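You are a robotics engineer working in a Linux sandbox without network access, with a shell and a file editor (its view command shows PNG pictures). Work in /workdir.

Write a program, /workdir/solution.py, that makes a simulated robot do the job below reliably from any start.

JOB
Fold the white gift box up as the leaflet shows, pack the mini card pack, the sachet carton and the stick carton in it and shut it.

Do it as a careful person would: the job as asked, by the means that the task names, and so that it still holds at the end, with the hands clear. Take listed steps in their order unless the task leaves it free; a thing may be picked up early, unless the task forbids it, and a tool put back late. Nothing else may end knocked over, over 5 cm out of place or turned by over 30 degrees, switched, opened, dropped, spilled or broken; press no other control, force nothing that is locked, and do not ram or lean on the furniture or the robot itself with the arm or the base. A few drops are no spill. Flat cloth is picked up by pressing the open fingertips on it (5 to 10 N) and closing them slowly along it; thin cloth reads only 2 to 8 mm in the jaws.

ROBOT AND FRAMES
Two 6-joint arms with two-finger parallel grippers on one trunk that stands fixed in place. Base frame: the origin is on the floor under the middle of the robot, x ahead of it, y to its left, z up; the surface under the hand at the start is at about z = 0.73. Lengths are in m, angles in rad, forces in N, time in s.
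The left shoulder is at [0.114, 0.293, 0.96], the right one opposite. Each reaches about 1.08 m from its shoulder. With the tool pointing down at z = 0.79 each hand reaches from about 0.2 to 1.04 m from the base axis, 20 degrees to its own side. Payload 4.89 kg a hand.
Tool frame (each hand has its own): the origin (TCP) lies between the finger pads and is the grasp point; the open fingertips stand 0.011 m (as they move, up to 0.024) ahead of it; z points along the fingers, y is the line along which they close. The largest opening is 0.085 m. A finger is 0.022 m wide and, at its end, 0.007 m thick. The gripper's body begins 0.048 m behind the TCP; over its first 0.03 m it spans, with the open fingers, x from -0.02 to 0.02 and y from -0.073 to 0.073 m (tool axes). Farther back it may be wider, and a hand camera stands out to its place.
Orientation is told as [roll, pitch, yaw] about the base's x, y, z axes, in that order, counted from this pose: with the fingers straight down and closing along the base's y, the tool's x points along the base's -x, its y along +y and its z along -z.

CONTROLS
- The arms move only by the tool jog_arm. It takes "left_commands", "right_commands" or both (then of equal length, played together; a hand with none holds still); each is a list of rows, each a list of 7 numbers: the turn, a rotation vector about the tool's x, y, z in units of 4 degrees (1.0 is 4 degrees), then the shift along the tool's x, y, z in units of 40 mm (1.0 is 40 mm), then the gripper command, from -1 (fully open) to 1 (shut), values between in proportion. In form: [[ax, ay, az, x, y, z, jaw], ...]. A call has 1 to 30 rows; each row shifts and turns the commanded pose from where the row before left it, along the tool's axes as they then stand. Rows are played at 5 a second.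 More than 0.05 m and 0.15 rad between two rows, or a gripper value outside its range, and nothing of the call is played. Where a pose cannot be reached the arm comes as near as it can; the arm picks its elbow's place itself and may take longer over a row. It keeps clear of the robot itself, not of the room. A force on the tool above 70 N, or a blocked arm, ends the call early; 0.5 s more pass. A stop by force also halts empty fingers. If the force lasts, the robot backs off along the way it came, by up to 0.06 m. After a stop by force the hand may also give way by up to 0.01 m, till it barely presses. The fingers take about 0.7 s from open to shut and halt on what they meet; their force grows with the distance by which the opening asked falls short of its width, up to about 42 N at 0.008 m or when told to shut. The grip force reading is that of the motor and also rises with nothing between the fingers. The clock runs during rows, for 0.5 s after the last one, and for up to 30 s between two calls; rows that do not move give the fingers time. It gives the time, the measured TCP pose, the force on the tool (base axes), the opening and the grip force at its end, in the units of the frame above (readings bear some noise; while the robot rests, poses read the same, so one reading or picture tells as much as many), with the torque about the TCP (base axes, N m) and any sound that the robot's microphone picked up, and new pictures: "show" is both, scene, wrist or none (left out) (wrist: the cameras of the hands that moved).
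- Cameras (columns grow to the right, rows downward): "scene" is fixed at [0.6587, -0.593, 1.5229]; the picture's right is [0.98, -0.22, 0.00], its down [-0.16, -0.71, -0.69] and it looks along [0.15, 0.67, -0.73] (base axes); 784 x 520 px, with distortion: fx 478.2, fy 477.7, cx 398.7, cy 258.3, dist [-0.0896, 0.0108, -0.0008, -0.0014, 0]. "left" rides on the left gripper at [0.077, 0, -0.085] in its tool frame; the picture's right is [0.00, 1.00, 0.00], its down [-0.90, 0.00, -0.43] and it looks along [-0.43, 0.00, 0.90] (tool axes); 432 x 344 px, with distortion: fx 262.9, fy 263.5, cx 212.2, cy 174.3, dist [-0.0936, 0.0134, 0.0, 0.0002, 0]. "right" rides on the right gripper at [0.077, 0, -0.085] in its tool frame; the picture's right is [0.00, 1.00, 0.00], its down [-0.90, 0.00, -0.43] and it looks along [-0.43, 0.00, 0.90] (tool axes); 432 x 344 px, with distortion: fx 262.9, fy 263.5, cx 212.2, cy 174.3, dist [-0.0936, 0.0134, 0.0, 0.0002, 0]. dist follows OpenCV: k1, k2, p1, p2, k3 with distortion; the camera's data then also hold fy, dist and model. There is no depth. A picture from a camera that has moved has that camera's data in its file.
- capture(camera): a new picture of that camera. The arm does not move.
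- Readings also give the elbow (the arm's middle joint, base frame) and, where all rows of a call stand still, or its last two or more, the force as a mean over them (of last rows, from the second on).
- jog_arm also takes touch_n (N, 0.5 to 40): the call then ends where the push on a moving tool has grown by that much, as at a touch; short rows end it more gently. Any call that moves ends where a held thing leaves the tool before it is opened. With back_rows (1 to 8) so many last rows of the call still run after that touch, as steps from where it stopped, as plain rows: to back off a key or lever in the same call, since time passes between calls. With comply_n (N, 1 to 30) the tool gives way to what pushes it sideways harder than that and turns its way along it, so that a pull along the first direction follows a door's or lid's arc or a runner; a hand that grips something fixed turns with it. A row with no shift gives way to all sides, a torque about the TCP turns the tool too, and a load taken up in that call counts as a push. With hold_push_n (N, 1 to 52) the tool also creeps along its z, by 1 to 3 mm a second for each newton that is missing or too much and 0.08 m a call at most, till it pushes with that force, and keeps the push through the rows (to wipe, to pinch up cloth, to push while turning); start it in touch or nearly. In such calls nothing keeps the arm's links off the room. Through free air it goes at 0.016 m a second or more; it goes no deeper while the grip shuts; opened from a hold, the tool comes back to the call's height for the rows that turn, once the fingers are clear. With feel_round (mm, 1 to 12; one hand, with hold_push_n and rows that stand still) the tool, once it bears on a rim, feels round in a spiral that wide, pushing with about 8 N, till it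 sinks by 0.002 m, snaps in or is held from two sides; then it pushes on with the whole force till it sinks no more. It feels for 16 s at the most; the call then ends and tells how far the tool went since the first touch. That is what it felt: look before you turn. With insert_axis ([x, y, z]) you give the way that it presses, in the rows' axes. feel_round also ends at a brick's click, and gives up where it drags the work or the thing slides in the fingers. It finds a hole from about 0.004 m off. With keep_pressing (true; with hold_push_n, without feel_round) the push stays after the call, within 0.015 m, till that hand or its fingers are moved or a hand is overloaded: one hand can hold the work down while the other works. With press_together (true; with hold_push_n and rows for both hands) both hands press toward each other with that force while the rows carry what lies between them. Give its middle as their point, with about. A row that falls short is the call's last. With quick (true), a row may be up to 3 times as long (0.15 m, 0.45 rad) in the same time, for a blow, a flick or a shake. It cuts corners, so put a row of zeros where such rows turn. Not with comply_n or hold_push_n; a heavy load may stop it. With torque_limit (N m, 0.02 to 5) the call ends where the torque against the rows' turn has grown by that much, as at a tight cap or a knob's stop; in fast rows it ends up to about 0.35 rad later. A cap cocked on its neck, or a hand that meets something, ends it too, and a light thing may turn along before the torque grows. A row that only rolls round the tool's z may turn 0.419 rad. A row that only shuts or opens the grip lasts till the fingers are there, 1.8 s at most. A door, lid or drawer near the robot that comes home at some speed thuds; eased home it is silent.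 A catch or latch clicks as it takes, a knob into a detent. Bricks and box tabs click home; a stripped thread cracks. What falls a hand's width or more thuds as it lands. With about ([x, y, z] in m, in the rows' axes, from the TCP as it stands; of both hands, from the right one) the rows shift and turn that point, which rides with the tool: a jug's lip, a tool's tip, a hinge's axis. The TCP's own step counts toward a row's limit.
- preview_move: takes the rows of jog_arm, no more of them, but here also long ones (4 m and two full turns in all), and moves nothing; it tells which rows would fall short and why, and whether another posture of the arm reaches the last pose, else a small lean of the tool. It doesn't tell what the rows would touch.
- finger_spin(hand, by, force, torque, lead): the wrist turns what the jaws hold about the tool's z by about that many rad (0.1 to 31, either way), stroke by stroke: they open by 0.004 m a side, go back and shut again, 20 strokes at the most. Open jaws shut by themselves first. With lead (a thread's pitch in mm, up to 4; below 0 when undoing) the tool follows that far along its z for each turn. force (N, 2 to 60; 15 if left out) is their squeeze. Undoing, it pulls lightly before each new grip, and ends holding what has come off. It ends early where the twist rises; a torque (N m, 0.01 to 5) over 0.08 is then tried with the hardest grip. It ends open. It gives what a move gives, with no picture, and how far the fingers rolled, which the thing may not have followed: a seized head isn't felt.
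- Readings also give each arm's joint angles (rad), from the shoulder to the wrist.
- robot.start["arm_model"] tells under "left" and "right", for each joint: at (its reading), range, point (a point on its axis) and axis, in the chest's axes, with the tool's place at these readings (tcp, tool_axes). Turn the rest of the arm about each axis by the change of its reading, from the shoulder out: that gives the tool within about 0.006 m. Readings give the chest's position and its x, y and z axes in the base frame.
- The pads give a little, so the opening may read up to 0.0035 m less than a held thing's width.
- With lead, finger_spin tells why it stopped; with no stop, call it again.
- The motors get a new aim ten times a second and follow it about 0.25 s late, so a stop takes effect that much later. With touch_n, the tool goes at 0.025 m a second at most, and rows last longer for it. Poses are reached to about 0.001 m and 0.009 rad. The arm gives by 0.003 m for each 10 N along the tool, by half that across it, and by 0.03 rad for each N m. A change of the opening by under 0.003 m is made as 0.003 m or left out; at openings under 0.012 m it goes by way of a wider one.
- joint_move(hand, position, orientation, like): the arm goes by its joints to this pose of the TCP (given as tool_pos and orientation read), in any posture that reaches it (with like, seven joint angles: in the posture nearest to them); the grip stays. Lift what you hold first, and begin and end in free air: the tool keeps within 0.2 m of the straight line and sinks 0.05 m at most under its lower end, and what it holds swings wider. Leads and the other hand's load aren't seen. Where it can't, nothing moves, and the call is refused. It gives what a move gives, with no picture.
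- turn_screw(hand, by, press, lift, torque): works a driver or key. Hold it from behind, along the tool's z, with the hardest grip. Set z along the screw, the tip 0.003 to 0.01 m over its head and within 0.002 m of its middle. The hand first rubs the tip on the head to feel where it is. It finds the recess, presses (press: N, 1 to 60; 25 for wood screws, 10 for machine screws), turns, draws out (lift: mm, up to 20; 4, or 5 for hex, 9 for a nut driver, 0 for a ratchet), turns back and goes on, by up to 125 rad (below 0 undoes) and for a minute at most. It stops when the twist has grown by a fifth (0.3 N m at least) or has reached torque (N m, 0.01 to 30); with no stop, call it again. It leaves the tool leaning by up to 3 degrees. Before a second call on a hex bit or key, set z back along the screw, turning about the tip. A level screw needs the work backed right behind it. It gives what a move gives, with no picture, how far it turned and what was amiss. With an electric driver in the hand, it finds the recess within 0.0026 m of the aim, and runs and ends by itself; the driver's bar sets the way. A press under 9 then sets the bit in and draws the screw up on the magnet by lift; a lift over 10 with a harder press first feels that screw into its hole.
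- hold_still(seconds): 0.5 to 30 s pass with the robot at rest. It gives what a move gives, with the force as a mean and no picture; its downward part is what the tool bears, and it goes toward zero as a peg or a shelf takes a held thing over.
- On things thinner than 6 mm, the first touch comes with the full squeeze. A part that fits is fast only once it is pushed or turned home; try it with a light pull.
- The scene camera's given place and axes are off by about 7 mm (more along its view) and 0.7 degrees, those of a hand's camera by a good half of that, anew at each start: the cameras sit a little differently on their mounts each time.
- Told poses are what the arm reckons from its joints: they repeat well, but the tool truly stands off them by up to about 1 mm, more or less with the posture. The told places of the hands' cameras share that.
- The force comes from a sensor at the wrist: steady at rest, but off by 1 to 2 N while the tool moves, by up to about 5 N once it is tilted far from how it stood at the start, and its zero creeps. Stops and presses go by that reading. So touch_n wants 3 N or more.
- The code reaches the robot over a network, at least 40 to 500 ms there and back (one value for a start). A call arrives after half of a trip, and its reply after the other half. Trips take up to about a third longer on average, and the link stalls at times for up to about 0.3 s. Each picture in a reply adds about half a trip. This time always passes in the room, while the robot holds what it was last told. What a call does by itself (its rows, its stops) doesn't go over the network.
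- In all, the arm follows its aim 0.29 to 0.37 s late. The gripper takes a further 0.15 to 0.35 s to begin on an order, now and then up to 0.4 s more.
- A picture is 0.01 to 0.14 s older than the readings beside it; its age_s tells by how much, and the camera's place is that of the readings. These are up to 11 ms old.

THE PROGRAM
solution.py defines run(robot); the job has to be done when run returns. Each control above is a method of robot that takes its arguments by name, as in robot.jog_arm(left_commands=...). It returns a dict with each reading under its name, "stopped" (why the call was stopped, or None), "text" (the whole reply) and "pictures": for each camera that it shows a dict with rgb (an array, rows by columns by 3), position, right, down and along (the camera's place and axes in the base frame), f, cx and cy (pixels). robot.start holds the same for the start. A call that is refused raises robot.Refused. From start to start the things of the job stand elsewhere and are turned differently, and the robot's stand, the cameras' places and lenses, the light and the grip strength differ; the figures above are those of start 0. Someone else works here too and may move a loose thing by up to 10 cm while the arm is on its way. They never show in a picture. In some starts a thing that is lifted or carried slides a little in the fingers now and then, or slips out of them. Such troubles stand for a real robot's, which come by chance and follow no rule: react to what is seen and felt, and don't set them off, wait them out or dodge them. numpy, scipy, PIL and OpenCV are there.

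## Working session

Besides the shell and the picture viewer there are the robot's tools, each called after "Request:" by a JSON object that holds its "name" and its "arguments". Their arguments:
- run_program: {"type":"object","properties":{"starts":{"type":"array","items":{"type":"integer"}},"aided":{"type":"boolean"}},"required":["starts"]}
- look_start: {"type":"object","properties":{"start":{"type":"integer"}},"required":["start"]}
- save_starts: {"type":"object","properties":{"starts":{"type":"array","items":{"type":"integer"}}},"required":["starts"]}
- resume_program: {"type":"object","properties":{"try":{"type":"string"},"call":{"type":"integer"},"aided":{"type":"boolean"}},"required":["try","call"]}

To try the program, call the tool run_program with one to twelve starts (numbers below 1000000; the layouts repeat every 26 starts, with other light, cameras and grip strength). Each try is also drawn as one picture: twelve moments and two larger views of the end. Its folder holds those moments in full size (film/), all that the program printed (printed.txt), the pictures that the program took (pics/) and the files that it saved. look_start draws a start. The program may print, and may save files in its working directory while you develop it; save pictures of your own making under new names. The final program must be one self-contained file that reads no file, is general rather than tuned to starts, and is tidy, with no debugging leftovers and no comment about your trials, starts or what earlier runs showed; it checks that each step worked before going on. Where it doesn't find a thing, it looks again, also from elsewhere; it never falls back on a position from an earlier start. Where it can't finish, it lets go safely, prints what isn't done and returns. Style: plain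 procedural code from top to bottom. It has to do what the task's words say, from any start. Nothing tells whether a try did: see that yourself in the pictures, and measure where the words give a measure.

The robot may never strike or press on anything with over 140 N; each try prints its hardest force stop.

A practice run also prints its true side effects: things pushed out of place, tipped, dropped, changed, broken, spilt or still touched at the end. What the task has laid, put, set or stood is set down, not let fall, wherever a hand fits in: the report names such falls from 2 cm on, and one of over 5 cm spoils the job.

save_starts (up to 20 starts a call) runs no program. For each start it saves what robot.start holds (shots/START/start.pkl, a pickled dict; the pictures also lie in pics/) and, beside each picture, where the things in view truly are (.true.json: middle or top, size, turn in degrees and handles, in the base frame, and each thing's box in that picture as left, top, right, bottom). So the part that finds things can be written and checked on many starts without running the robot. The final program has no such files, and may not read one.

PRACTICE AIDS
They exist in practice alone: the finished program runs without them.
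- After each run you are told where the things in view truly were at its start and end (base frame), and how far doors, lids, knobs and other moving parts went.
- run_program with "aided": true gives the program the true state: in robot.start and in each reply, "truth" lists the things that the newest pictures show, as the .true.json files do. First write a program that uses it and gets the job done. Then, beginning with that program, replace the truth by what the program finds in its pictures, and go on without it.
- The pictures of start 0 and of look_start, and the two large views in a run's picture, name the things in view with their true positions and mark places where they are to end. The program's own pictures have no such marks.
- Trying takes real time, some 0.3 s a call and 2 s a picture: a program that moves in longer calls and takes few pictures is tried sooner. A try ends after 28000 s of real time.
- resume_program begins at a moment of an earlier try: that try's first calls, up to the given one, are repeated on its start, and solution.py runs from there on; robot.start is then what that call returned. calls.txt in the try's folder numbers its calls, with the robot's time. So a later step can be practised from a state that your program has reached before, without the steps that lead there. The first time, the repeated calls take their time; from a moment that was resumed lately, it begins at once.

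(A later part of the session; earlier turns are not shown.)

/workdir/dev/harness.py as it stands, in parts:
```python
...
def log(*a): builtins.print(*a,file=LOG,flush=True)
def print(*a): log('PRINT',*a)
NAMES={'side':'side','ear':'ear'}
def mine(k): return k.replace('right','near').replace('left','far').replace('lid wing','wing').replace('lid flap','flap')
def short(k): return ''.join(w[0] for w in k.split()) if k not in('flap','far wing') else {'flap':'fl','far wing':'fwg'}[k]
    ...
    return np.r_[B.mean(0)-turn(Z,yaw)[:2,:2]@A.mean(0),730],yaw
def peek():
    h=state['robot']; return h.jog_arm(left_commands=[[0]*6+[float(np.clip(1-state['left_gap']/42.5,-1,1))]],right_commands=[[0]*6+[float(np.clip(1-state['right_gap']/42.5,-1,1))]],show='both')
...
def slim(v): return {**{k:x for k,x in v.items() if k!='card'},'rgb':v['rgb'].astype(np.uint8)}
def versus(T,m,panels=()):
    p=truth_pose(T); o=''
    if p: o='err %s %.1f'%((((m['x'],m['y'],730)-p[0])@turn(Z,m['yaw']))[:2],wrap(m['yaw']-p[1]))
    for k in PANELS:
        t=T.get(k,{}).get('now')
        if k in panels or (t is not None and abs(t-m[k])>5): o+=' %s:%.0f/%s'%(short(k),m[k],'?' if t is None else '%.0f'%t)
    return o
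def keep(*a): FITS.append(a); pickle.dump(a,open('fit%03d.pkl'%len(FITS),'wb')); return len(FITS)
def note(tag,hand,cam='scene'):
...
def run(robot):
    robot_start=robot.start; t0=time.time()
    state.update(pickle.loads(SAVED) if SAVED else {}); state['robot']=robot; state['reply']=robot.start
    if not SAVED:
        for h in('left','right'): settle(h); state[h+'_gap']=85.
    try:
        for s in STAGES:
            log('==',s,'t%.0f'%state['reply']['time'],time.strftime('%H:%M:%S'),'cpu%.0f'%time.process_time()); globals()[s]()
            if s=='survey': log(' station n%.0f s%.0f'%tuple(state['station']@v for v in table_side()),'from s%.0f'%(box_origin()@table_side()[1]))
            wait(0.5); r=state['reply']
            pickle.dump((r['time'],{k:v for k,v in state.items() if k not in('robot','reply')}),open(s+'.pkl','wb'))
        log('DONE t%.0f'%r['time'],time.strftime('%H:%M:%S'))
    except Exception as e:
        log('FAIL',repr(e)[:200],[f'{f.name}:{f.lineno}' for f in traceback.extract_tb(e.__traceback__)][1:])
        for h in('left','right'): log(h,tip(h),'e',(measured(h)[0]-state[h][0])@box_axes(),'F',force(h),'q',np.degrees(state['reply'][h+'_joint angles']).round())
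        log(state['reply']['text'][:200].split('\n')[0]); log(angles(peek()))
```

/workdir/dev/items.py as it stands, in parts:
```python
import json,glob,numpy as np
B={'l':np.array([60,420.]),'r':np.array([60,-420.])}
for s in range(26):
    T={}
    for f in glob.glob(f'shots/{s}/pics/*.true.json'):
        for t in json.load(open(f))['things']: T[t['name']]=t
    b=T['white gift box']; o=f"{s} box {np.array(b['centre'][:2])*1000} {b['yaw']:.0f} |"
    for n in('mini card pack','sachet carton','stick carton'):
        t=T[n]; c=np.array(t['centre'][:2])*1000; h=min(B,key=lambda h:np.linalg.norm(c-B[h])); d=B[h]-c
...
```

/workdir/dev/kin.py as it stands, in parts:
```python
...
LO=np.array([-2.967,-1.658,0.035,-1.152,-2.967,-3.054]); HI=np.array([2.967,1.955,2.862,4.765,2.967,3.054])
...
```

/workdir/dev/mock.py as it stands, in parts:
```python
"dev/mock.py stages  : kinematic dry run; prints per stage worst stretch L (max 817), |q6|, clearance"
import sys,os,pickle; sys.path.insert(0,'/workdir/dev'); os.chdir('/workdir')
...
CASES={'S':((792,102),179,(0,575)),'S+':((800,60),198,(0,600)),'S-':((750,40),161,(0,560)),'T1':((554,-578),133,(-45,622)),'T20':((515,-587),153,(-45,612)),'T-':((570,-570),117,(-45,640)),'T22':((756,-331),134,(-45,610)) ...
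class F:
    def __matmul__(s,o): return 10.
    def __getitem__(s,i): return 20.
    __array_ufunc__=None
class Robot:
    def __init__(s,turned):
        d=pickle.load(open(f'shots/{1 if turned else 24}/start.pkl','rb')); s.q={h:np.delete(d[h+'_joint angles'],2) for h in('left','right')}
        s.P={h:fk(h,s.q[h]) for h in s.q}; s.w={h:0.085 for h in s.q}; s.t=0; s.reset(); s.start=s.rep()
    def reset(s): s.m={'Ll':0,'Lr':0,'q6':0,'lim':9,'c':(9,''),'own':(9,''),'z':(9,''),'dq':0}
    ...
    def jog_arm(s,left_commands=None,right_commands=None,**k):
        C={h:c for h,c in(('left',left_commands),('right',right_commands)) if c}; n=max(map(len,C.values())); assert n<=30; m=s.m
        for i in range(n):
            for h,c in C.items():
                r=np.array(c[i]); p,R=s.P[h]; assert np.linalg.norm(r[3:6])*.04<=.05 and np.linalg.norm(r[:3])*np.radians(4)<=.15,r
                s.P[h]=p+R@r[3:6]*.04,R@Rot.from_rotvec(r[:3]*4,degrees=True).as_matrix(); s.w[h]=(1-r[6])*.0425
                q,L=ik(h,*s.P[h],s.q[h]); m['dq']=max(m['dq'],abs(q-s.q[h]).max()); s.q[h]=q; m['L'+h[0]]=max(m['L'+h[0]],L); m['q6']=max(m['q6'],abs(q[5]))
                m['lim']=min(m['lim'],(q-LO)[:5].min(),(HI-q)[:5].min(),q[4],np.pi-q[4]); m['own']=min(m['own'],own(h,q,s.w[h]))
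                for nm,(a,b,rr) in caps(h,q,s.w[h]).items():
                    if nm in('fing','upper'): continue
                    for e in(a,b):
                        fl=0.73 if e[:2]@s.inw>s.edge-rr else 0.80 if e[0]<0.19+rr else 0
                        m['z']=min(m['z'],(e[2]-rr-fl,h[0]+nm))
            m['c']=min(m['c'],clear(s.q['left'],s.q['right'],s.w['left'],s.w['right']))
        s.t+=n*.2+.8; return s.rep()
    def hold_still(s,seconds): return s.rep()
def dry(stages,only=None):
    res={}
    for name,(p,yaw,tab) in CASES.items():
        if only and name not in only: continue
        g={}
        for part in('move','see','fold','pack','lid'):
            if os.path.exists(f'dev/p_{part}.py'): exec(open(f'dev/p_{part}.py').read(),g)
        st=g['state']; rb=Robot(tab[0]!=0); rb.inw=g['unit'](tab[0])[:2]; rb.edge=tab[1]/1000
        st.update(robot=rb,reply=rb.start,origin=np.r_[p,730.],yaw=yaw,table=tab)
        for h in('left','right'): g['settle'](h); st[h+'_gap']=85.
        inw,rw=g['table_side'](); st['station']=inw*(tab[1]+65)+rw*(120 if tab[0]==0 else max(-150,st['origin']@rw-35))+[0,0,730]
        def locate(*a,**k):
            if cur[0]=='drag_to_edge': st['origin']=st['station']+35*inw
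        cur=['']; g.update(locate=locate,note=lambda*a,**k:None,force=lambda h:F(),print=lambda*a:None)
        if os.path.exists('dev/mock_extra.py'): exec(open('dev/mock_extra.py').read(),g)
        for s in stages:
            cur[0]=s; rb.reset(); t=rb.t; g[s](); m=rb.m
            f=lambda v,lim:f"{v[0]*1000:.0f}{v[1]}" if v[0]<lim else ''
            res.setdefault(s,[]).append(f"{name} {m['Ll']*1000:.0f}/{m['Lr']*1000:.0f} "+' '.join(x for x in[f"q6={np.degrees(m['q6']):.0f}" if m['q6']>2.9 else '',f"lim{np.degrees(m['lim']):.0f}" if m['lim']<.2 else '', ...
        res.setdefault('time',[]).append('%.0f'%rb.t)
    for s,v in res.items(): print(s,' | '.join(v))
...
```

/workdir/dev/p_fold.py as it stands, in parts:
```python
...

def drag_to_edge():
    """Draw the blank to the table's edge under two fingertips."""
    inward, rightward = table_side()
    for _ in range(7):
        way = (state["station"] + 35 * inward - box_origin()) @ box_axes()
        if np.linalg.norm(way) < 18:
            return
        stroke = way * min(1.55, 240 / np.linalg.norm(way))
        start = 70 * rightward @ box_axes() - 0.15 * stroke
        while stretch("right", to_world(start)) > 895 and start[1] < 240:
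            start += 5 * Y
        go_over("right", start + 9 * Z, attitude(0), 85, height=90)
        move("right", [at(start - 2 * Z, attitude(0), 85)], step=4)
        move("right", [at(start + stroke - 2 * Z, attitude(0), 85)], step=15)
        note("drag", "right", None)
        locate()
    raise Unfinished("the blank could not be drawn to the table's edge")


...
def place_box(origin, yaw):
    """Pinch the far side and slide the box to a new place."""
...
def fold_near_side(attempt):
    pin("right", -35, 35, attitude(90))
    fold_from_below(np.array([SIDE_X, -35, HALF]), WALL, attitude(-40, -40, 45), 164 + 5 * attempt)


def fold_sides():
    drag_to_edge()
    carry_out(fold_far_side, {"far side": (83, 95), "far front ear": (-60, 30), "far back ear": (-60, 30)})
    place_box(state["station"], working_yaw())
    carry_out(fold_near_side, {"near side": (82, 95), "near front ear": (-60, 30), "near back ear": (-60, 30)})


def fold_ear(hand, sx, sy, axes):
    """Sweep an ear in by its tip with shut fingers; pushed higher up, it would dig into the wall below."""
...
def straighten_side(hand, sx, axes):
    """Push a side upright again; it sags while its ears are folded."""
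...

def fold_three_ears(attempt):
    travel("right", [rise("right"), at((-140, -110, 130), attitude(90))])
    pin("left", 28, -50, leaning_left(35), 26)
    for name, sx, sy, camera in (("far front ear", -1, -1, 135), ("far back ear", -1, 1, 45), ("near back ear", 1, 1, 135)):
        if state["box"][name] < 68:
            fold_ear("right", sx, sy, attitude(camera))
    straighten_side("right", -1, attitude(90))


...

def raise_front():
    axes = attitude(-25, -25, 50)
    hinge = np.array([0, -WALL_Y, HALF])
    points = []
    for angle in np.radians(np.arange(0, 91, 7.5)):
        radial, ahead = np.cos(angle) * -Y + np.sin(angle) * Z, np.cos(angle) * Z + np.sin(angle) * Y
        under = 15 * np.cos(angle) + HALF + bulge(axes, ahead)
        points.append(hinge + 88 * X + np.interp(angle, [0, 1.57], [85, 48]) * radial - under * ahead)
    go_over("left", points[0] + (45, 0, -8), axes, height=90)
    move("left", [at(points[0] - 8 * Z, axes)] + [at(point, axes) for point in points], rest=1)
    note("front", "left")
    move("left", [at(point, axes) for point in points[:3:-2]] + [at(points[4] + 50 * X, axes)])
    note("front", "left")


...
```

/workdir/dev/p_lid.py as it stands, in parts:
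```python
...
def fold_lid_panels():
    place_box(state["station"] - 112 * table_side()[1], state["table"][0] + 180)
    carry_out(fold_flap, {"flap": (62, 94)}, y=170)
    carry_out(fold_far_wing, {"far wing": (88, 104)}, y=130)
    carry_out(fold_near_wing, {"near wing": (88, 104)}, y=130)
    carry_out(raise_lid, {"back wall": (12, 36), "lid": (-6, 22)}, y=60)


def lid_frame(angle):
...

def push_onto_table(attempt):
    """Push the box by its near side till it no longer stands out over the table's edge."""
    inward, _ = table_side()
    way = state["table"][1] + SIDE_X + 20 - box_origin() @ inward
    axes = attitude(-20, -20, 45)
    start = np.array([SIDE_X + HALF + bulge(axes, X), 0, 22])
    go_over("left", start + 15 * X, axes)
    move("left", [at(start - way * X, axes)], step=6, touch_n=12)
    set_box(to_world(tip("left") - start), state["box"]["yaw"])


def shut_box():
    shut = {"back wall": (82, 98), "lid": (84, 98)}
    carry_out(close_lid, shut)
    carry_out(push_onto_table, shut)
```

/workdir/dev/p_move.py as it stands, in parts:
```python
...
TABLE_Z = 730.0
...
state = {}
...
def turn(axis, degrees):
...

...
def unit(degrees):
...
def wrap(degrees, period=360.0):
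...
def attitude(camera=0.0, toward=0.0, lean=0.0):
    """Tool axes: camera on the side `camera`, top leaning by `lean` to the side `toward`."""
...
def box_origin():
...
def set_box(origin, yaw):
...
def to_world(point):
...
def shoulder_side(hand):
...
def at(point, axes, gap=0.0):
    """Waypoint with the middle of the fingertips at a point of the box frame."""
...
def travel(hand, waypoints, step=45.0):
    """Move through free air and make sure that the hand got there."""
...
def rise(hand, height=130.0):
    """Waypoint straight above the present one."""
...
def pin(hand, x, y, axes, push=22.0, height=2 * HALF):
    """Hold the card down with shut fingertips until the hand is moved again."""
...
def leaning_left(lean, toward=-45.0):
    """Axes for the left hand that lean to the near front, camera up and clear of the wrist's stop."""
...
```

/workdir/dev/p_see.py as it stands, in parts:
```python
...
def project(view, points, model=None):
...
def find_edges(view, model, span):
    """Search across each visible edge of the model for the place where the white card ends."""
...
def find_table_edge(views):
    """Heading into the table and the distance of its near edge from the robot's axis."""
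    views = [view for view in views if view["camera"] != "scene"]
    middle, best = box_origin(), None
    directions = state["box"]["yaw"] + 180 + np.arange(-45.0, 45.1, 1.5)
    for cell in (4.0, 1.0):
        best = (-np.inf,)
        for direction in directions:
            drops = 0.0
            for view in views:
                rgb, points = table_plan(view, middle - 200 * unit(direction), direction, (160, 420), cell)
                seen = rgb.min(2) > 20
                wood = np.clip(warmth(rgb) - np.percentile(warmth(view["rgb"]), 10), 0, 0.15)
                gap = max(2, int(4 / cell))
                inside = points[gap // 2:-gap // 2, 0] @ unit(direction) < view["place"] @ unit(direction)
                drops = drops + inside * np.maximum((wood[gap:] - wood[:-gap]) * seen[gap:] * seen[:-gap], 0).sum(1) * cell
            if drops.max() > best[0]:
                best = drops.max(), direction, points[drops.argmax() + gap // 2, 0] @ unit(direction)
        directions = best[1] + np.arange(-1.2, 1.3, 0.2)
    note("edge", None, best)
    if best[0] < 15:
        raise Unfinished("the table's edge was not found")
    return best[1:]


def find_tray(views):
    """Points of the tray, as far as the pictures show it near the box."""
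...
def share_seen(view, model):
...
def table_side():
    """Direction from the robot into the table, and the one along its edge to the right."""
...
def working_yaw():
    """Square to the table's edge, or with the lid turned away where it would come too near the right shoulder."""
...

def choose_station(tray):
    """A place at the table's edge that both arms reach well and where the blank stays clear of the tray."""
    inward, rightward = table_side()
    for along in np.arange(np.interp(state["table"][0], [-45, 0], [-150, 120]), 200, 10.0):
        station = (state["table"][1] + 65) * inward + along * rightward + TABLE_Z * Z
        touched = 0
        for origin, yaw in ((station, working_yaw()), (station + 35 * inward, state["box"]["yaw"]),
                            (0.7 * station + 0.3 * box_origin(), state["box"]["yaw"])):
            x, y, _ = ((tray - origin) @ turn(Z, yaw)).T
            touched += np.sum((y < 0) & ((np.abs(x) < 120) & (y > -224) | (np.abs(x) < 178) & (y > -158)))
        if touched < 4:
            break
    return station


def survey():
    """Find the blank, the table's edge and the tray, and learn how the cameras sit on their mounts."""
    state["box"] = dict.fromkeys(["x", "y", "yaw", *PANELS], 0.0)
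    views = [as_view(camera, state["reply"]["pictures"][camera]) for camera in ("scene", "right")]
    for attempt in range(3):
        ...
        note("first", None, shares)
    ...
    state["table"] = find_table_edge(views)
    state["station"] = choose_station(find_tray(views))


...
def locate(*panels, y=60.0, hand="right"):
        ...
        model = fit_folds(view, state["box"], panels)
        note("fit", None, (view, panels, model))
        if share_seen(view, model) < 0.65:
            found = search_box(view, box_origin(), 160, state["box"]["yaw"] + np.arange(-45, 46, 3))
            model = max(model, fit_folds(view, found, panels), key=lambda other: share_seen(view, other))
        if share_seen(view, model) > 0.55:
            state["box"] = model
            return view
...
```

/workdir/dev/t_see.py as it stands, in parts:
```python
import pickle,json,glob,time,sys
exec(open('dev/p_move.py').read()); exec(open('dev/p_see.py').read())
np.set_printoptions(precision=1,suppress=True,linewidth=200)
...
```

Request:
{"name": "run_program", "arguments": {"starts": [0,20,14,22], "aided": true}}

```text
start 0: the program ran to its end; ended at 50 s after 19 calls; force stops 0; side effects: none; picture: runs/037_start0/film.png
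truly, at the start (base frame, m): white gift box middle [0.771, 0.045, 0.731], turned -163.0 degrees; mini card pack middle [0.84, 0.388, 0.742], turned -49.0 degrees; white gift box inside top [0.771, 0.043, 0.733], turned -163.0 degrees; sachet carton middle [0.9, 0.441, 0.742], turned -50.0 degrees; stick carton middle [0.79, 0.344, 0.742], turned -48.0 degrees; white gift box right side middle [0.646, 0.007, 0.731], turned to 0.0 degrees (shut 90.0, open 0.0); white gift box right back ear middle [0.677, -0.096, 0.731], turned to 0.0 degrees (shut 90.0, open 0.0); white gift box right front ear middle [0.615, 0.11, 0.731], turned to -0.0 degrees (shut 90.0, open 0.0); white gift box right lid wing middle [0.719, -0.2, 0.731], turned to 0.0 degrees (shut 90.0, open 0.0); white gift box back wall middle [0.803, -0.062, 0.731], turned to -0.0 degrees (shut 90.0, open 0.0); white gift box front wall middle [0.739, 0.151, 0.731], turned to -0.0 degrees (shut 90.0, open 0.0); white gift box wall top middle [0.73, 0.182, 0.731], turned to -0.0 degrees (shut 90.0, open 0.0); white gift box inner wall middle [0.72, 0.212, 0.731], turned to -0.0 degrees (shut 90.0, open 0.0); white gift box lid middle [0.833, -0.163, 0.731], turned to 0.0 degrees (shut 90.0, open 0.0)
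truly, at the end (base frame, m): white gift box middle [0.664, -0.121, 0.731], turned -156.0 degrees; mini card pack middle [0.84, 0.388, 0.742], turned -49.0 degrees; white gift box inside top [0.665, -0.123, 0.733], turned -156.0 degrees; sachet carton middle [0.9, 0.441, 0.742], turned -50.0 degrees; stick carton middle [0.79, 0.344, 0.742], turned -48.0 degrees; white gift box back wall middle [0.709, -0.223, 0.732], turned to 0.0 degrees (shut 90.0, open 0.0); white gift box left side middle [0.784, -0.069, 0.732], turned to 0.3 degrees (shut 90.0, open 0.0); white gift box left back ear middle [0.827, -0.168, 0.732], turned to 0.3 degrees (shut 90.0, open 0.0); white gift box front wall middle [0.62, -0.02, 0.732], turned to 0.0 degrees (shut 90.0, open 0.0); white gift box left front ear middle [0.741, 0.03, 0.732], turned to 0.1 degrees (shut 90.0, open 0.0); white gift box right side middle [0.545, -0.173, 0.732], turned to 0.2 degrees (shut 90.0, open 0.0); white gift box wall top middle [0.607, 0.01, 0.732], turned to 0.0 degrees (shut 90.0, open 0.0); white gift box right back ear middle [0.588, -0.272, 0.732], turned to 0.2 degrees (shut 90.0, open 0.0); white gift box inner wall middle [0.594, 0.039, 0.732], turned to 0.0 degrees (shut 90.0, open 0.0); white gift box lid middle [0.751, -0.32, 0.732], turned to -0.0 degrees (shut 90.0, open 0.0); white gift box right front ear middle [0.502, -0.075, 0.732], turned to 0.2 degrees (shut 90.0, open 0.0)
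truly, parts that move: white gift box right side turns from 90 (shut) to 0 (open) degrees: 0 at the start, 0 to 0.2 on the way, 0.2 at the end; white gift box right back ear turns from 90 (shut) to 0 (open) degrees: 0 at the start, 0 to 0.2 on the way, 0.2 at the end; white gift box right front ear turns from 90 (shut) to 0 (open) degrees: -0 at the start, -0 to 0.2 on the way, 0.2 at the end; white gift box right lid wing turns from 90 (shut) to 0 (open) degrees: 0 at the start, 0 to 0.2 on the way, 0.2 at the end; white gift box back wall turns from 90 (shut) to 0 (open) degrees: -0 at the start, -0 to -0 on the way, 0 at the end; white gift box front wall turns from 90 (shut) to 0 (open) degrees: -0 at the start, -0 to -0 on the way, 0 at the end; white gift box wall top turns from 90 (shut) to 0 (open) degrees: -0 at the start, -0 to -0 on the way, 0 at the end; white gift box inner wall turns from 90 (shut) to 0 (open) degrees: -0 at the start, -0 to -0 on the way, 0 at the end

start 20: the program ran to its end; ended at 41 s after 15 calls; force stops 0; side effects: none; picture: runs/037_start20/film.png
truly, at the start (base frame, m): white gift box middle [0.515, -0.587, 0.731], turned 153.0 degrees; mini card pack middle [0.755, -0.301, 0.742], turned 55.0 degrees; white gift box inside top [0.514, -0.588, 0.733], turned 153.0 degrees; sachet carton middle [0.689, -0.255, 0.742], turned 54.0 degrees; stick carton middle [0.81, -0.339, 0.742], turned 56.0 degrees; white gift box back wall middle [0.464, -0.685, 0.731], turned to -0.0 degrees (shut 90.0, open 0.0); white gift box left side middle [0.631, -0.647, 0.731], turned to 0.0 degrees (shut 90.0, open 0.0); white gift box left back ear middle [0.581, -0.742, 0.731], turned to 0.0 degrees (shut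 90.0, open 0.0); white gift box right side middle [0.399, -0.527, 0.731], turned to 0.0 degrees (shut 90.0, open 0.0); white gift box front wall middle [0.566, -0.488, 0.731], turned to -0.0 degrees (shut 90.0, open 0.0); white gift box right back ear middle [0.35, -0.622, 0.731], turned to 0.0 degrees (shut 90.0, open 0.0); white gift box lid middle [0.415, -0.779, 0.731], turned to 0.0 degrees (shut 90.0, open 0.0); white gift box wall top middle [0.581, -0.46, 0.731], turned to -0.0 degrees (shut 90.0, open 0.0); white gift box left front ear middle [0.68, -0.551, 0.731], turned to -0.0 degrees (shut 90.0, open 0.0); white gift box right front ear middle [0.449, -0.431, 0.731], turned to -0.0 degrees (shut 90.0, open 0.0); white gift box left lid wing middle [0.52, -0.837, 0.731], turned to 0.0 degrees (shut 90.0, open 0.0)
truly, at the end (base frame, m): white gift box middle [0.375, -0.549, 0.731], turned 155.0 degrees; mini card pack middle [0.755, -0.301, 0.742], turned 55.0 degrees; white gift box inside top [0.374, -0.551, 0.733], turned 155.0 degrees; sachet carton middle [0.689, -0.255, 0.742], turned 54.0 degrees; stick carton middle [0.81, -0.339, 0.742], turned 56.0 degrees; white gift box left side middle [0.493, -0.605, 0.732], turned to 0.4 degrees (shut 90.0, open 0.0); white gift box left back ear middle [0.447, -0.702, 0.732], turned to 0.3 degrees (shut 90.0, open 0.0); white gift box left front ear middle [0.539, -0.508, 0.732], turned to 0.2 degrees (shut 90.0, open 0.0); white gift box back wall middle [0.327, -0.65, 0.731], turned to -0.0 degrees (shut 90.0, open 0.0); white gift box left lid wing middle [0.389, -0.799, 0.732], turned to 0.2 degrees (shut 90.0, open 0.0); white gift box front wall middle [0.422, -0.449, 0.732], turned to 0.0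 degrees (shut 90.0, open 0.0); white gift box wall top middle [0.436, -0.42, 0.732], turned to 0.0 degrees (shut 90.0, open 0.0); white gift box lid middle [0.282, -0.745, 0.731], turned to -0.0 degrees (shut 90.0, open 0.0); white gift box inner wall middle [0.449, -0.391, 0.732], turned to 0.0 degrees (shut 90.0, open 0.0); box leaflet middle [0.754, -0.821, 0.863], turned -130.0 degrees; white gift box right side middle [0.257, -0.494, 0.732], turned to 0.2 degrees (shut 90.0, open 0.0)
truly, parts that move: white gift box back wall turns from 90 (shut) to 0 (open) degrees: -0 at the start, -0 to -0 on the way, -0 at the end; white gift box left side turns from 90 (shut) to 0 (open) degrees: 0 at the start, 0 to 0.4 on the way, 0.4 at the end; white gift box left back ear turns from 90 (shut) to 0 (open) degrees: 0 at the start, 0 to 0.3 on the way, 0.3 at the end; white gift box right side turns from 90 (shut) to 0 (open) degrees: 0 at the start, 0 to 0.2 on the way, 0.2 at the end; white gift box front wall turns from 90 (shut) to 0 (open) degrees: -0 at the start, -0 to -0 on the way, 0 at the end; white gift box right back ear turns from 90 (shut) to 0 (open) degrees: 0 at the start, 0 to 0.2 on the way, 0.2 at the end; white gift box lid turns from 90 (shut) to 0 (open) degrees: 0 at the start, 0 to 0 on the way, -0 at the end; white gift box wall top turns from 90 (shut) to 0 (open) degrees: -0 at the start, -0 to -0 on the way, 0 at the end

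start 14: the program ran to its end; ended at 56 s after 21 calls; force stops 0; side effects: none; picture: runs/037_start14/film.png
truly, at the start (base frame, m): white gift box middle [0.734, 0.149, 0.731], turned -169.0 degrees; mini card pack middle [0.688, 0.512, 0.742], turned -163.0 degrees; white gift box inside top [0.735, 0.148, 0.733], turned -169.0 degrees; sachet carton middle [0.711, 0.435, 0.742], turned -164.0 degrees; stick carton middle [0.669, 0.576, 0.742], turned -162.0 degrees; white gift box right back ear middle [0.628, 0.018, 0.731], turned to 0.0 degrees (shut 90.0, open 0.0); white gift box right side middle [0.606, 0.124, 0.731], turned to 0.0 degrees (shut 90.0, open 0.0); white gift box right lid wing middle [0.66, -0.089, 0.731], turned to 0.0 degrees (shut 90.0, open 0.0); white gift box back wall middle [0.756, 0.041, 0.731], turned to -0.0 degrees (shut 90.0, open 0.0); white gift box right front ear middle [0.585, 0.229, 0.731], turned to -0.0 degrees (shut 90.0, open 0.0); white gift box lid middle [0.777, -0.063, 0.731], turned to 0.0 degrees (shut 90.0, open 0.0); gift tray middle [0.692, 0.5, 0.736], turned -163.0 degrees; white gift box front wall middle [0.713, 0.258, 0.731], turned to -0.0 degrees (shut 90.0, open 0.0); white gift box lid flap middle [0.797, -0.162, 0.731], turned to 0.0 degrees (shut 90.0, open 0.0); white gift box wall top middle [0.706, 0.29, 0.731], turned to -0.0 degrees (shut 90.0, open 0.0)
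truly, at the end (base frame, m): white gift box middle [0.662, -0.122, 0.731], turned -159.0 degrees; mini card pack middle [0.688, 0.512, 0.742], turned -163.0 degrees; white gift box inside top [0.663, -0.124, 0.733], turned -159.0 degrees; sachet carton middle [0.711, 0.435, 0.742], turned -164.0 degrees; stick carton middle [0.669, 0.576, 0.742], turned -162.0 degrees; white gift box left side middle [0.784, -0.075, 0.732], turned to 0.3 degrees (shut 90.0, open 0.0); white gift box front wall middle [0.622, -0.019, 0.732], turned to 0.0 degrees (shut 90.0, open 0.0); white gift box left front ear middle [0.745, 0.025, 0.732], turned to 0.2 degrees (shut 90.0, open 0.0); white gift box wall top middle [0.61, 0.011, 0.732], turned to -0.0 degrees (shut 90.0, open 0.0); white gift box inner wall middle [0.599, 0.041, 0.732], turned to 0.0 degrees (shut 90.0, open 0.0); white gift box back wall middle [0.702, -0.225, 0.731], turned to 0.0 degrees (shut 90.0, open 0.0); white gift box left back ear middle [0.823, -0.175, 0.732], turned to 0.3 degrees (shut 90.0, open 0.0); white gift box right side middle [0.54, -0.17, 0.732], turned to 0.2 degrees (shut 90.0, open 0.0); white gift box right front ear middle [0.501, -0.069, 0.732], turned to 0.2 degrees (shut 90.0, open 0.0); white gift box right back ear middle [0.58, -0.27, 0.732], turned to 0.2 degrees (shut 90.0, open 0.0); white gift box lid middle [0.741, -0.324, 0.731], turned to -0.0 degrees (shut 90.0, open 0.0)
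truly, parts that move: white gift box right back ear turns from 90 (shut) to 0 (open) degrees: 0 at the start, 0 to 0.2 on the way, 0.2 at the end; white gift box right side turns from 90 (shut) to 0 (open) degrees: 0 at the start, 0 to 0.2 on the way, 0.2 at the end; white gift box right lid wing turns from 90 (shut) to 0 (open) degrees: 0 at the start, 0 to 0.3 on the way, 0.3 at the end; white gift box back wall turns from 90 (shut) to 0 (open) degrees: -0 at the start, -0 to -0 on the way, 0 at the end; white gift box right front ear turns from 90 (shut) to 0 (open) degrees: -0 at the start, -0 to 0.2 on the way, 0.2 at the end; white gift box lid turns from 90 (shut) to 0 (open) degrees: 0 at the start, 0 to 0 on the way, -0 at the end; white gift box front wall turns from 90 (shut) to 0 (open) degrees: -0 at the start, -0 to 0.1 on the way, 0 at the end; white gift box lid flap turns from 90 (shut) to 0 (open) degrees: 0 at the start, 0 to 0 on the way, 0 at the end

start 22: the program ran to its end; ended at 72 s after 26 calls; force stops 0; side effects: none; picture: runs/037_start22/film.png
truly, at the start (base frame, m): white gift box middle [0.756, -0.331, 0.731], turned 134.0 degrees; mini card pack middle [0.932, -0.037, 0.742], turned -39.0 degrees; white gift box inside top [0.755, -0.332, 0.733], turned 134.0 degrees; sachet carton middle [0.983, 0.025, 0.742], turned -40.0 degrees; stick carton middle [0.89, -0.088, 0.742], turned -38.0 degrees; white gift box right back ear middle [0.588, -0.312, 0.731], turned to 0.0 degrees (shut 90.0, open 0.0); white gift box right lid wing middle [0.515, -0.398, 0.731], turned to 0.0 degrees (shut 90.0, open 0.0); white gift box back wall middle [0.677, -0.408, 0.731], turned to -0.0 degrees (shut 90.0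, open 0.0); white gift box lid middle [0.601, -0.481, 0.731], turned to 0.0 degrees (shut 90.0, open 0.0); white gift box right side middle [0.666, -0.237, 0.731], turned to 0.0 degrees (shut 90.0, open 0.0); white gift box lid flap middle [0.528, -0.551, 0.731], turned to 0.0 degrees (shut 90.0, open 0.0); white gift box left back ear middle [0.77, -0.5, 0.731], turned to 0.0 degrees (shut 90.0, open 0.0); white gift box left lid wing middle [0.681, -0.569, 0.731], turned to 0.0 degrees (shut 90.0, open 0.0); white gift box right front ear middle [0.743, -0.162, 0.731], turned to -0.0 degrees (shut 90.0, open 0.0); white gift box front wall middle [0.836, -0.254, 0.731], turned to -0.0 degrees (shut 90.0, open 0.0); white gift box left side middle [0.847, -0.425, 0.731], turned to 0.0 degrees (shut 90.0, open 0.0)
truly, at the end (base frame, m): white gift box middle [0.382, -0.558, 0.731], turned 144.0 degrees; mini card pack middle [0.932, -0.037, 0.742], turned -39.0 degrees; white gift box inside top [0.381, -0.56, 0.733], turned 144.0 degrees; sachet carton middle [0.983, 0.025, 0.742], turned -40.0 degrees; stick carton middle [0.89, -0.088, 0.742], turned -38.0 degrees; white gift box front wall middle [0.446, -0.468, 0.732], turned to 0.0 degrees (shut 90.0, open 0.0); white gift box wall top middle [0.465, -0.442, 0.732], turned to -0.1 degrees (shut 90.0, open 0.0); white gift box left front ear middle [0.551, -0.547, 0.732], turned to 0.2 degrees (shut 90.0, open 0.0); white gift box inner wall middle [0.484, -0.416, 0.732], turned to -0.0 degrees (shut 90.0, open 0.0); white gift box left side middle [0.488, -0.634, 0.732], turned to 0.3 degrees (shut 90.0, open 0.0); white gift box right front ear middle [0.338, -0.395, 0.732], turned to 0.2 degrees (shut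 90.0, open 0.0); white gift box right side middle [0.276, -0.482, 0.732], turned to 0.4 degrees (shut 90.0, open 0.0); white gift box back wall middle [0.317, -0.648, 0.732], turned to 0.0 degrees (shut 90.0, open 0.0); white gift box left back ear middle [0.425, -0.722, 0.732], turned to 0.3 degrees (shut 90.0, open 0.0); white gift box right back ear middle [0.213, -0.57, 0.732], turned to 0.3 degrees (shut 90.0, open 0.0); white gift box lid middle [0.256, -0.734, 0.731], turned to -0.0 degrees (shut 90.0, open 0.0)
truly, parts that move: white gift box right back ear turns from 90 (shut) to 0 (open) degrees: 0 at the start, 0 to 0.3 on the way, 0.3 at the end; white gift box right lid wing turns from 90 (shut) to 0 (open) degrees: 0 at the start, 0 to 0.4 on the way, 0.4 at the end; white gift box back wall turns from 90 (shut) to 0 (open) degrees: -0 at the start, -0 to -0 on the way, 0 at the end; white gift box lid turns from 90 (shut) to 0 (open) degrees: 0 at the start, 0 to 0 on the way, -0 at the end; white gift box right side turns from 90 (shut) to 0 (open) degrees: 0 at the start, 0 to 0.4 on the way, 0.4 at the end; white gift box lid flap turns from 90 (shut) to 0 (open) degrees: 0 at the start, 0 to 0 on the way, 0 at the end; white gift box left back ear turns from 90 (shut) to 0 (open) degrees: 0 at the start, 0 to 0.3 on the way, 0.3 at the end; white gift box left lid wing turns from 90 (shut) to 0 (open) degrees: 0 at the start, 0 to 0.5 on the way, 0.5 at the end
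```

```bash
/workdir/dev/last 4
```

```text
#### runs/037_start0
== survey t0 03:44:01 cpu1
 first [0.99, 0.97]
 survey1 [770.1 44.8] 197 [0.98, 0.95, 0.89, 0.99] err [0.8 -0.5] 0.1
 edge [63.67, 360.1, 568.15]
 station n633 s120 from s-43
== drag_to_edge t24 03:44:31 cpu12
 fit2 t37 moved [-0.4 3.6] 10.2 sh0.02 err [-132.3 -60.8] 5.6
 fit3 t48 moved [-22.2 -14.1] -5.4 sh0.08 err [-50.1 -59.1] -7.4
DONE t50 03:44:47
#### runs/037_start14
== survey t0 03:44:01 cpu1
 first [0.95, 0.97]
 survey1 [734.9 150.2] 191 [0.99, 0.94, 0.88, 0.7] err [-0.8 -0.8] 0.1
 edge [91.47, 360.23, 569.52]
 station n635 s120 from s-147
== drag_to_edge t25 03:44:30 cpu12
 fit2 t39 moved [7.4 3.1] 1.4 sh0.01 err [-75.5 -138.2] -3.2
 fit3 t53 moved [-12.1 -9.8] 2.4 sh0.02 err [-72.4 -113.4] -2.7
DONE t56 03:44:50
#### runs/037_start20
== survey t0 03:44:01 cpu1
 first [0.94, 0.91]
 survey1 [514.8 -586.3] 153 [0.97, 0.94, 0.89, 0.62] err [0.3 -0.3] 0.1
 edge [66.16, 315.3, 568.38]
 station n633 s120 from s55
== drag_to_edge t26 03:44:28 cpu12
 fit2 t38 moved [7.8 -0.2] 1.5 sh0.01 err [-134.5 -28.3] -0.6
DONE t41 03:44:38
#### runs/037_start22
== survey t0 03:44:01 cpu1
 first [0.87, 0.97]
 survey1 [756.5 -330.1] 134 [0.98, 0.96, 0.89, 0.77] err [0.6 -0.6] 0.1
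 edge [92.11, 315.15, 568.09]
 station n633 s120 from s-299
== drag_to_edge t26 03:44:30 cpu12
 fit2 t40 moved [-2.2 -12.4] 2.6 sh0.06 err [-45.2 -150.8] -0.6
 fit3 t55 moved [12 -2.9] 3.7 sh0.03 err [-40.2 -148.2] -0.5
 fit4 t69 moved [33.9 -5] 9.3 sh0.04 err [-30.7 -139.6] 6.2
DONE t72 03:45:00
```

```bash
cd /workdir; cat > dev/t_lib.py <<'E'
import pickle,json,glob,time,sys
for p in('move','see','fold','pack','lid'): exec(open(f'/workdir/dev/p_{p}.py').read())
np.set_printoptions(precision=1,suppress=True,linewidth=200)
def note(*a): pass
H=open('/workdir/dev/harness.py').read(); exec(H[H.index('def mine('):H.index('def peek')]); exec(H[H.index('def versus('):H.index('def keep')])
def fat(v):
    rgb=v['rgb'].astype(np.float32); return {**v,'rgb':rgb,'card':cv2.GaussianBlur(rgb[...,2]-.5*rgb[...,0],(0,0),.6)}
def load(run,start,n): return pickle.load(open(glob.glob(f'/workdir/runs/{int(run):03d}_start{start}')[0]+'/fit%03d.pkl'%int(n),'rb'))
def draw(view,model,k=2):
    im=cv2.resize(view['rgb'].astype(np.uint8)[:,:,::-1],None,fx=k,fy=k,interpolation=cv2.INTER_CUBIC)
    n,s,p,nr,o,c=find_edges(view,model,3.)
    for q,oo,cc in zip(p,o,c): cv2.circle(im,tuple(((q+.5)*k-.5).round().astype(int)),2 if k>1 else 1,(0,200,0) if cc>.5 and abs(oo)<1.5 else (0,0,255),-1)
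    return im
def sheet(ims,cols,path='/workdir/dev/m1.png'):
    h,w=ims[0].shape[:2]; ims=[cv2.resize(i,(w,h)) for i in ims]; ims+=[0*ims[0]]*(-len(ims)%cols)
    cv2.imwrite(path,np.vstack([np.hstack(ims[i:i+cols]) for i in range(0,len(ims),cols)]))
E
cat > dev/t_edge.py <<'E'
exec(open('dev/t_lib.py').read()); ims=[]
for s in (0,20,22):
    _,vs,b=load(37,s,1); state['box']=b; vs=[fat(v) for v in vs]; d,n=find_table_edge(vs); print(d,n)
    for v in vs[:3]:
        im=draw(v,b,1); P=n*unit(d)+np.arange(-600,600,25)[:,None]*unit(d+90)+730*Z
        for q in project(v,P): cv2.circle(im,tuple(q.round().astype(int)),1,(255,0,255),-1)
        ims.append(im)
sheet(ims,3)
E
python dev/t_edge.py
```

```text
360.10035481355465 568.1509408018599
315.30156733363606 568.3807160596334
315.14757139854623 568.0876810789462
```

View /workdir/dev/m1.png

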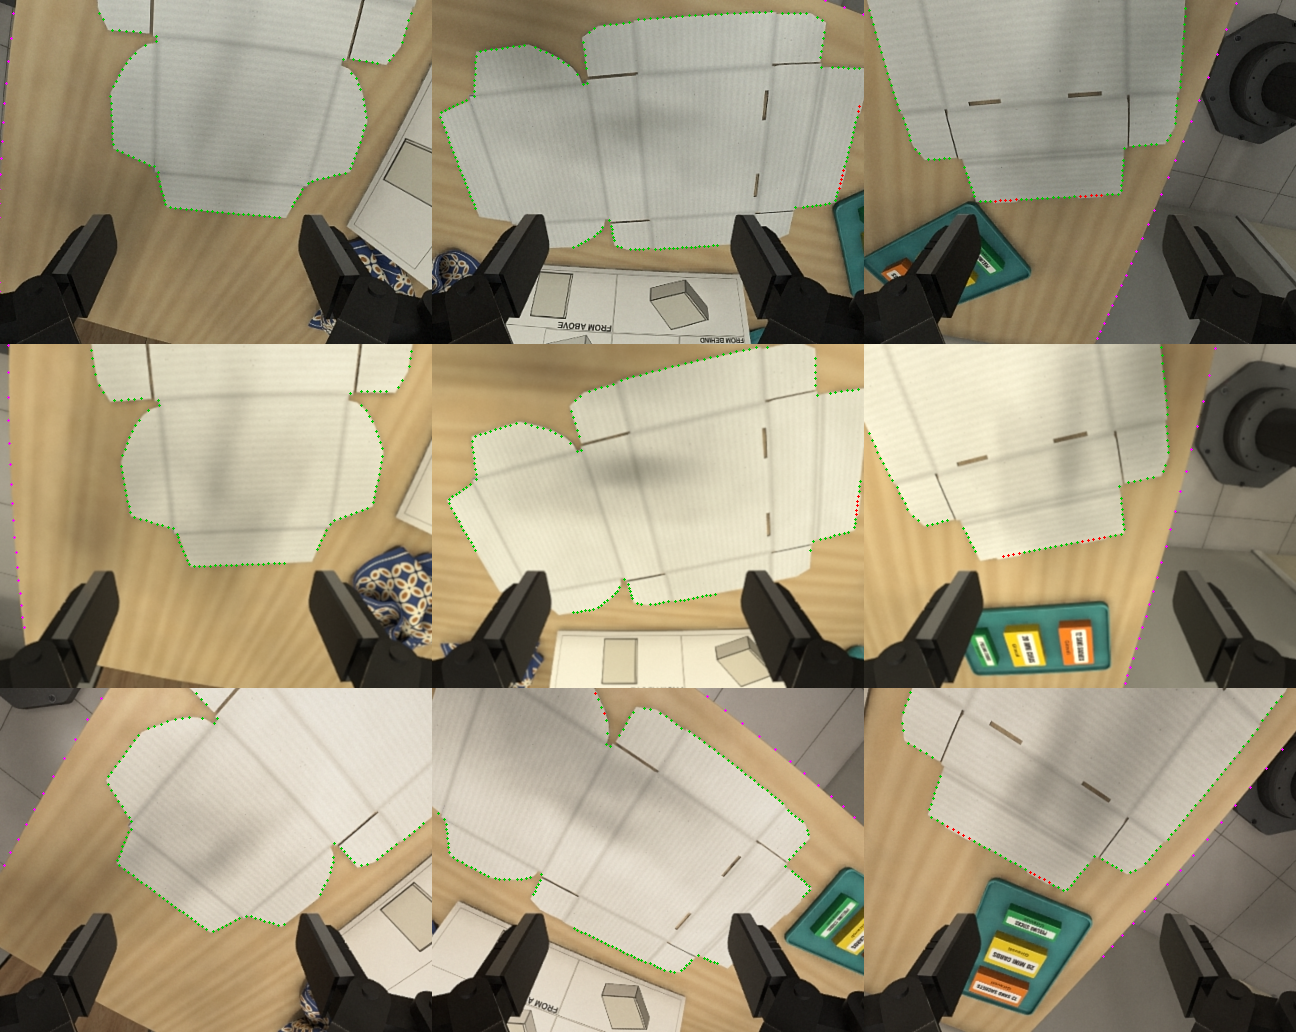

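```bash
cd /workdir; python - <<'E'
s=open('dev/p_see.py').read()
s=s.replace("    return best[1:]\n","    return wrap(best[1]), best[2]\n")
s=s.replace('''        note("fit", None, (view, panels, model))
''','').replace('''        if share_seen(view, model) > 0.55:
            state["box"] = model''','''        note("fit", None, (view, panels, model))
        if share_seen(view, model) > 0.55:
            state["box"] = model''')
open('dev/p_see.py','w').write(s)
s=open('dev/p_fold.py').read()
s=s.replace('''        note("drag", "right", None)
''','''        set_box(to_world(0.62 * stroke), state["box"]["yaw"])
''')
open('dev/p_fold.py','w').write(s)
s=open('dev/mock.py').read()
a=s.index('CASES='); b=s.index('class F:')
s=s[:a]+'''import json,glob
def layout(k):
    T={}
    for f in glob.glob(f'shots/{k}/pics/*.true.json'):
        for t in json.load(open(f))['things']: T[t['name']]=t
    return T
TURNED=(1,2,3,4,9,20,22)
'''+s[b:]
a=s.index('def dry(')
s=s[:a]+'''def dry(stages,cases):
    res={}
    for case in cases:
        k,_,e=case.partition('e'); k=int(k); tab=(-45. if k in TURNED else 0.,float(e or 568)); T=layout(k); g={}
        for part in('move','see','fold','pack','lid'): exec(open(f'dev/p_{part}.py').read(),g)
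        st=g['state']; rb=Robot(k); rb.inw=g['unit'](tab[0])[:2]; rb.edge=tab[1]/1000; b=T['white gift box']; turn=g['turn']; Z=g['Z']
        st.update(robot=rb,reply=rb.start,table=tab,box={**dict.fromkeys(g['PANELS'],0.),'x':b['centre'][0]*1000,'y':b['centre'][1]*1000,'yaw':b['yaw']})
        for h in('left','right'): g['settle'](h); st[h+'_gap']=85.
        I={n:[np.r_[np.array(T[n]['centre'][:2])*1000,730],T[n]['yaw']] for n in g['SIZES']}
        c=0.54*I['sachet carton'][0]+0.46*I['stick carton'][0]
        tray=c+np.array([(x,y,0) for x in range(-74,75,4) for y in range(-122,123,4)])@turn(Z,I['mini card pack'][1]).T
        st['station']=g['choose_station'](tray); inw,rw=g['table_side'](); res.setdefault('s',[]).append(f"{case}: {st['station']@rw:.0f}")
        def locate(*a,y=60.,hand='right'):
            g['look'](hand,0,y,0,230)
        def spot_item(hand,name):
            m,yaw=I[name]; g['look'](hand,*g['to_box'](m)[:2],g['shoulder_side'](hand),170); g['look'](hand,*g['to_box'](m)[:2],g['item_camera'](hand,m,yaw),100); return m,yaw
        def wrapf(n):
            f=g[n]
            def w(*a,**k):
                name=n if n not in('carry_out',) else a[0].__name__
                rb.reset(); f(*a,**k); m=rb.m; fm=lambda v,lim:f"{v[0]*1000:.0f}{v[1]}" if v[0]<lim else ''
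                if n=='put_in': I[a[1]]=None
                if n=='draw_nearer': I[a[1]][0]=a[2]+(g['ARM_BASE'][a[0]]-a[2])*(1,1,0)*(1-890/g['stretch'](a[0],a[2]))
                L=max(m['Ll'],m['Lr'])*1000
                w_=' '.join(x for x in[f"L{m['Ll']*1000:.0f}/{m['Lr']*1000:.0f}" if L>800 else '',f"q6={np.degrees(m['q6']):.0f}" if m['q6']>2.97 else '',f"lim{np.degrees(m['lim']):.0f}" if m['lim']<.12 else '',f"dq{np.degrees(m['dq']):.0f}" if m['dq']>.4 else '',fm(m['c'],.035),fm(m['own'],.03),fm(m['z'],.012)] if x)
                res.setdefault(name,[])
                if w_: res[name].append(f'{case}: {w_}')
            g[n]=w
        g.update(locate=locate,note=lambda*a,**k:None,force=lambda h:F(),print=lambda*a:None,snap=lambda c:None,spot_item=spot_item,rough_place=lambda h,n:I[n][0],
                 fit=lambda v,m,d:m,find_item=lambda*a:None,is_packed=lambda n,f:I[n] is None,opening=lambda h:rb.w[h]*1000+(3.5 if 18<rb.w[h]*1000<50 else 0))
        def carry_out(step,limits,y=0.):
            step(0); st['box'].update({n:sum(l)/2 for n,l in limits.items()}); g['clear_hands'](); locate(y=y)
        g['carry_out']=carry_out
        for n in('carry_out','drag_to_edge','place_box','put_in','draw_nearer','stow'): wrapf(n)
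        for s in stages: g[s]()
        res.setdefault('time',[]).append('%.0f'%rb.t)
    for s,v in res.items(): print(s,' | '.join(v))
if __name__=='__main__': dry(sys.argv[2].split(',') if len(sys.argv)>2 else ['fold_sides','fold_ears','fold_front','fold_lid_panels','pack','shut_box'],sys.argv[1].split(','))
'''
s=s.replace("def __init__(s,turned):","def __init__(s,k):").replace("{1 if turned else 24}","{k}")
open('dev/mock.py','w').write(s)
E
time python dev/mock.py 0,10,14,18,1,1e622,2,4,20,22
```

```text
s 0: 120 | 10: 120 | 14: 120 | 18: 120 | 1: -10 | 1e622: 30 | 2: -150 | 4: -150 | 20: 20 | 22: -150
drag_to_edge 
fold_far_side 
place_box 
fold_near_side 1: -24lw2 | 1e622: 30w3-upper -24lw2 | 20: 28w3-upper -25lw2
fold_three_ears 0: 30cam-w3 | 10: 30cam-w3 | 14: 30cam-w3 | 18: 30cam-w3 | 1: lim-3 | 1e622: lim2 | 2: 27cam-w3 | 4: 27cam-w3 | 20: lim-5 | 22: 27cam-w3
fold_last_ear 
lock_front 20: -8lw2
fold_flap 20: 16cam-upper
fold_far_wing 
fold_near_wing 1: 20link-upper | 1e622: 24w3-upper | 20: -5w3-upper
raise_lid 
stow 
put_in 10: L803/0
close_lid 1: lim2 29cam-upper | 2: lim2 | 4: lim2 | 20: lim2 29cam-upper | 22: lim2
push_onto_table 
time 616 | 624 | 624 | 617 | 588 | 587 | 645 | 645 | 592 | 643
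draw_nearer 4: L0/807 | 22: L0/809
real	1m6.383s
user	1m3.771s
sys	0m0.159s
```

```bash
cd /workdir
python - <<'E'
s=open('dev/p_see.py').read()
a=s.index('def choose_station('); b=s.index('def survey(')
s=s[:a]+'''def near_tray(origin, yaw, front):
    """Whether the box, reaching `front` to its front, would come near the tray at this place."""
    x, y, _ = ((state["tray"] - origin) @ turn(Z, yaw)).T
    return np.sum((np.abs(y) < front + 20) & (np.abs(x) < 120) | (np.abs(y) < min(front, 138) + 20) & (np.abs(x) < 178)) > 3


def choose_station(leftward, front, yaw):
    """A place at the table's edge that both arms reach well and where the box stays clear of the tray."""
    inward, rightward = table_side()
    for along in np.arange(np.interp(state["table"][0], [-45, 0], [-150, 120]) - leftward, 200, 10.0):
        station = (state["table"][1] + 65) * inward + along * rightward + TABLE_Z * Z
        poses = [(station, yaw), (station + 57 * inward, yaw), (station + 35 * inward, state["box"]["yaw"]),
                 (0.7 * station + 0.3 * box_origin(), state["box"]["yaw"])]
        if not any(near_tray(*pose, front) for pose in poses):
            break
    return station


'''+s[b:]
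s=s.replace('''    state["station"] = choose_station(find_tray(views))
''','''    state["tray"] = find_tray(views)
''')
open('dev/p_see.py','w').write(s)
s=open('dev/p_fold.py').read()
s=s.replace('def drag_to_edge():','def drag_to_edge(station):').replace('(state["station"] + 35 * inward','(station + 35 * inward')
s=s.replace('''    drag_to_edge()
''','''    station = choose_station(0, 204, working_yaw())
    note("station", None, [station @ way for way in table_side()])
    drag_to_edge(station)
''').replace('place_box(state["station"], working_yaw())','place_box(station, working_yaw())')
s=s.replace('WALL, attitude(-40, -40, 45), 164','WALL, attitude(-54, -54, 45), 164')
a=s.index('def fold_three_ears('); b=s.index('def raise_front(')
s=s[:a]+'''def fold_far_ears(attempt):
    travel("right", [rise("right"), at((-140, -110, 130), attitude(90))])
    pin("left", 28, -50, leaning_left(35), 26)
    for name, sy in (("far front ear", -1), ("far back ear", 1)):
        if state["box"][name] < 68:
            fold_ear("right", -1, sy, attitude(90 - 45 * sy))
    straighten_side("right", -1, attitude(90))


def fold_near_ears(attempt):
    pin("right", -45, 10, attitude(90, 160, 10), 26)
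    for name, sy, toward in (("near back ear", 1, -20), ("near front ear", -1, -70)):
        if state["box"][name] < 68:
            fold_ear("left", 1, sy, attitude(shoulder_side("left") + 165, toward, 28))
    straighten_side("left", 1, attitude(-50, -50, 45))


def fold_ears():
    ear, side = (68, 100), (83, 95)
    carry_out(fold_far_ears, {"far side": side, "far front ear": ear, "far back ear": ear})
    carry_out(fold_near_ears, {"near side": side, "near front ear": ear, "near back ear": ear})


'''+s[b:]
open('dev/p_fold.py','w').write(s)
s=open('dev/p_lid.py').read()
s=s.replace('''    place_box(state["station"] - 112 * table_side()[1], state["table"][0] + 180)
''','''    square = state["table"][0] + 180
    station = choose_station(112, 85, square)
    note("station", None, [station @ way for way in table_side()])
    place_box(station, square)
''').replace('''(-6, 22)}, y=60)
''','''(-6, 22)}, y=60)
    place_box(station + 57 * table_side()[0], square)
''')
a=s.index('def push_onto_table(')
s=s[:a]+'''def shut_box():
    carry_out(close_lid, {"back wall": (82, 98), "lid": (84, 98)})
'''
open('dev/p_lid.py','w').write(s)
s=open('dev/mock.py').read()
s=s.replace('''st['station']=g['choose_station'](tray); inw,rw=g['table_side'](); res.setdefault('s',[]).append(f"{case}: {st['station']@rw:.0f}")''','''st['tray']=tray''')
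s=s.replace("note=lambda*a,**k:None","note=lambda*a:a[0]=='station' and res.setdefault('s',[]).append(f'{case}:{a[2][1]:.0f}')")
s=s.replace("m['lim']=min(m['lim'],(q-LO)[:5].min(),(HI-q)[:5].min(),q[4],np.pi-q[4])","v=np.r_[(q-LO)[:5],(HI-q)[:5],q[4],np.pi-q[4]]; m['j']=(h[0]+str(v.argmin())) if v.min()<m['lim'] else m.get('j'); m['lim']=min(m['lim'],v.min())").replace('''lim{np.degrees(m['lim']):.0f}"''','''lim{np.degrees(m['lim']):.0f}{m['j']}"''')
open('dev/mock.py','w').write(s)
s=open('dev/harness.py').read()
s=s.replace("""            if s=='survey': log(' station n%.0f s%.0f'%tuple(state['station']@v for v in table_side()),'from s%.0f'%(box_origin()@table_side()[1]))
""","")
open('dev/harness.py','w').write(s)
E
python dev/mock.py 0,10,1 > /tmp/a & python dev/mock.py 1e622,4,20,22 > /tmp/b; wait; cat /tmp/a /tmp/b | grep :
```

```text
s 0:120 | 0:8 | 10:120 | 10:8 | 1:-10 | 1:-72
fold_near_side 1: -19lw2
fold_near_ears 0: 33cam-w2 | 10: 33cam-w2 | 1: -69w2-upper
fold_flap 1: 16cam-upper
fold_near_wing 1: -24w3-upper -53llink
put_in 10: L803/0
s 1e622:20 | 1e622:-52 | 4:-150 | 4:-262 | 20:20 | 20:-102 | 22:-150 | 22:-262
fold_near_side 20: -20lw2
fold_far_ears 4: 27cam-w3 | 22: 27cam-w3
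fold_near_ears 1e622: L819/433 lim-2l2 dq33 -65w2-upper | 4: 13cam-w2 | 20: -92w2-upper 4llink | 22: 13cam-w2
lock_front 20: -8lw2
fold_flap 1e622: 26cam-upper | 20: 22cam-upper
fold_near_wing 1e622: -1w3-upper | 20: 4link-upper
draw_nearer 4: L0/807 | 22: L0/809
```

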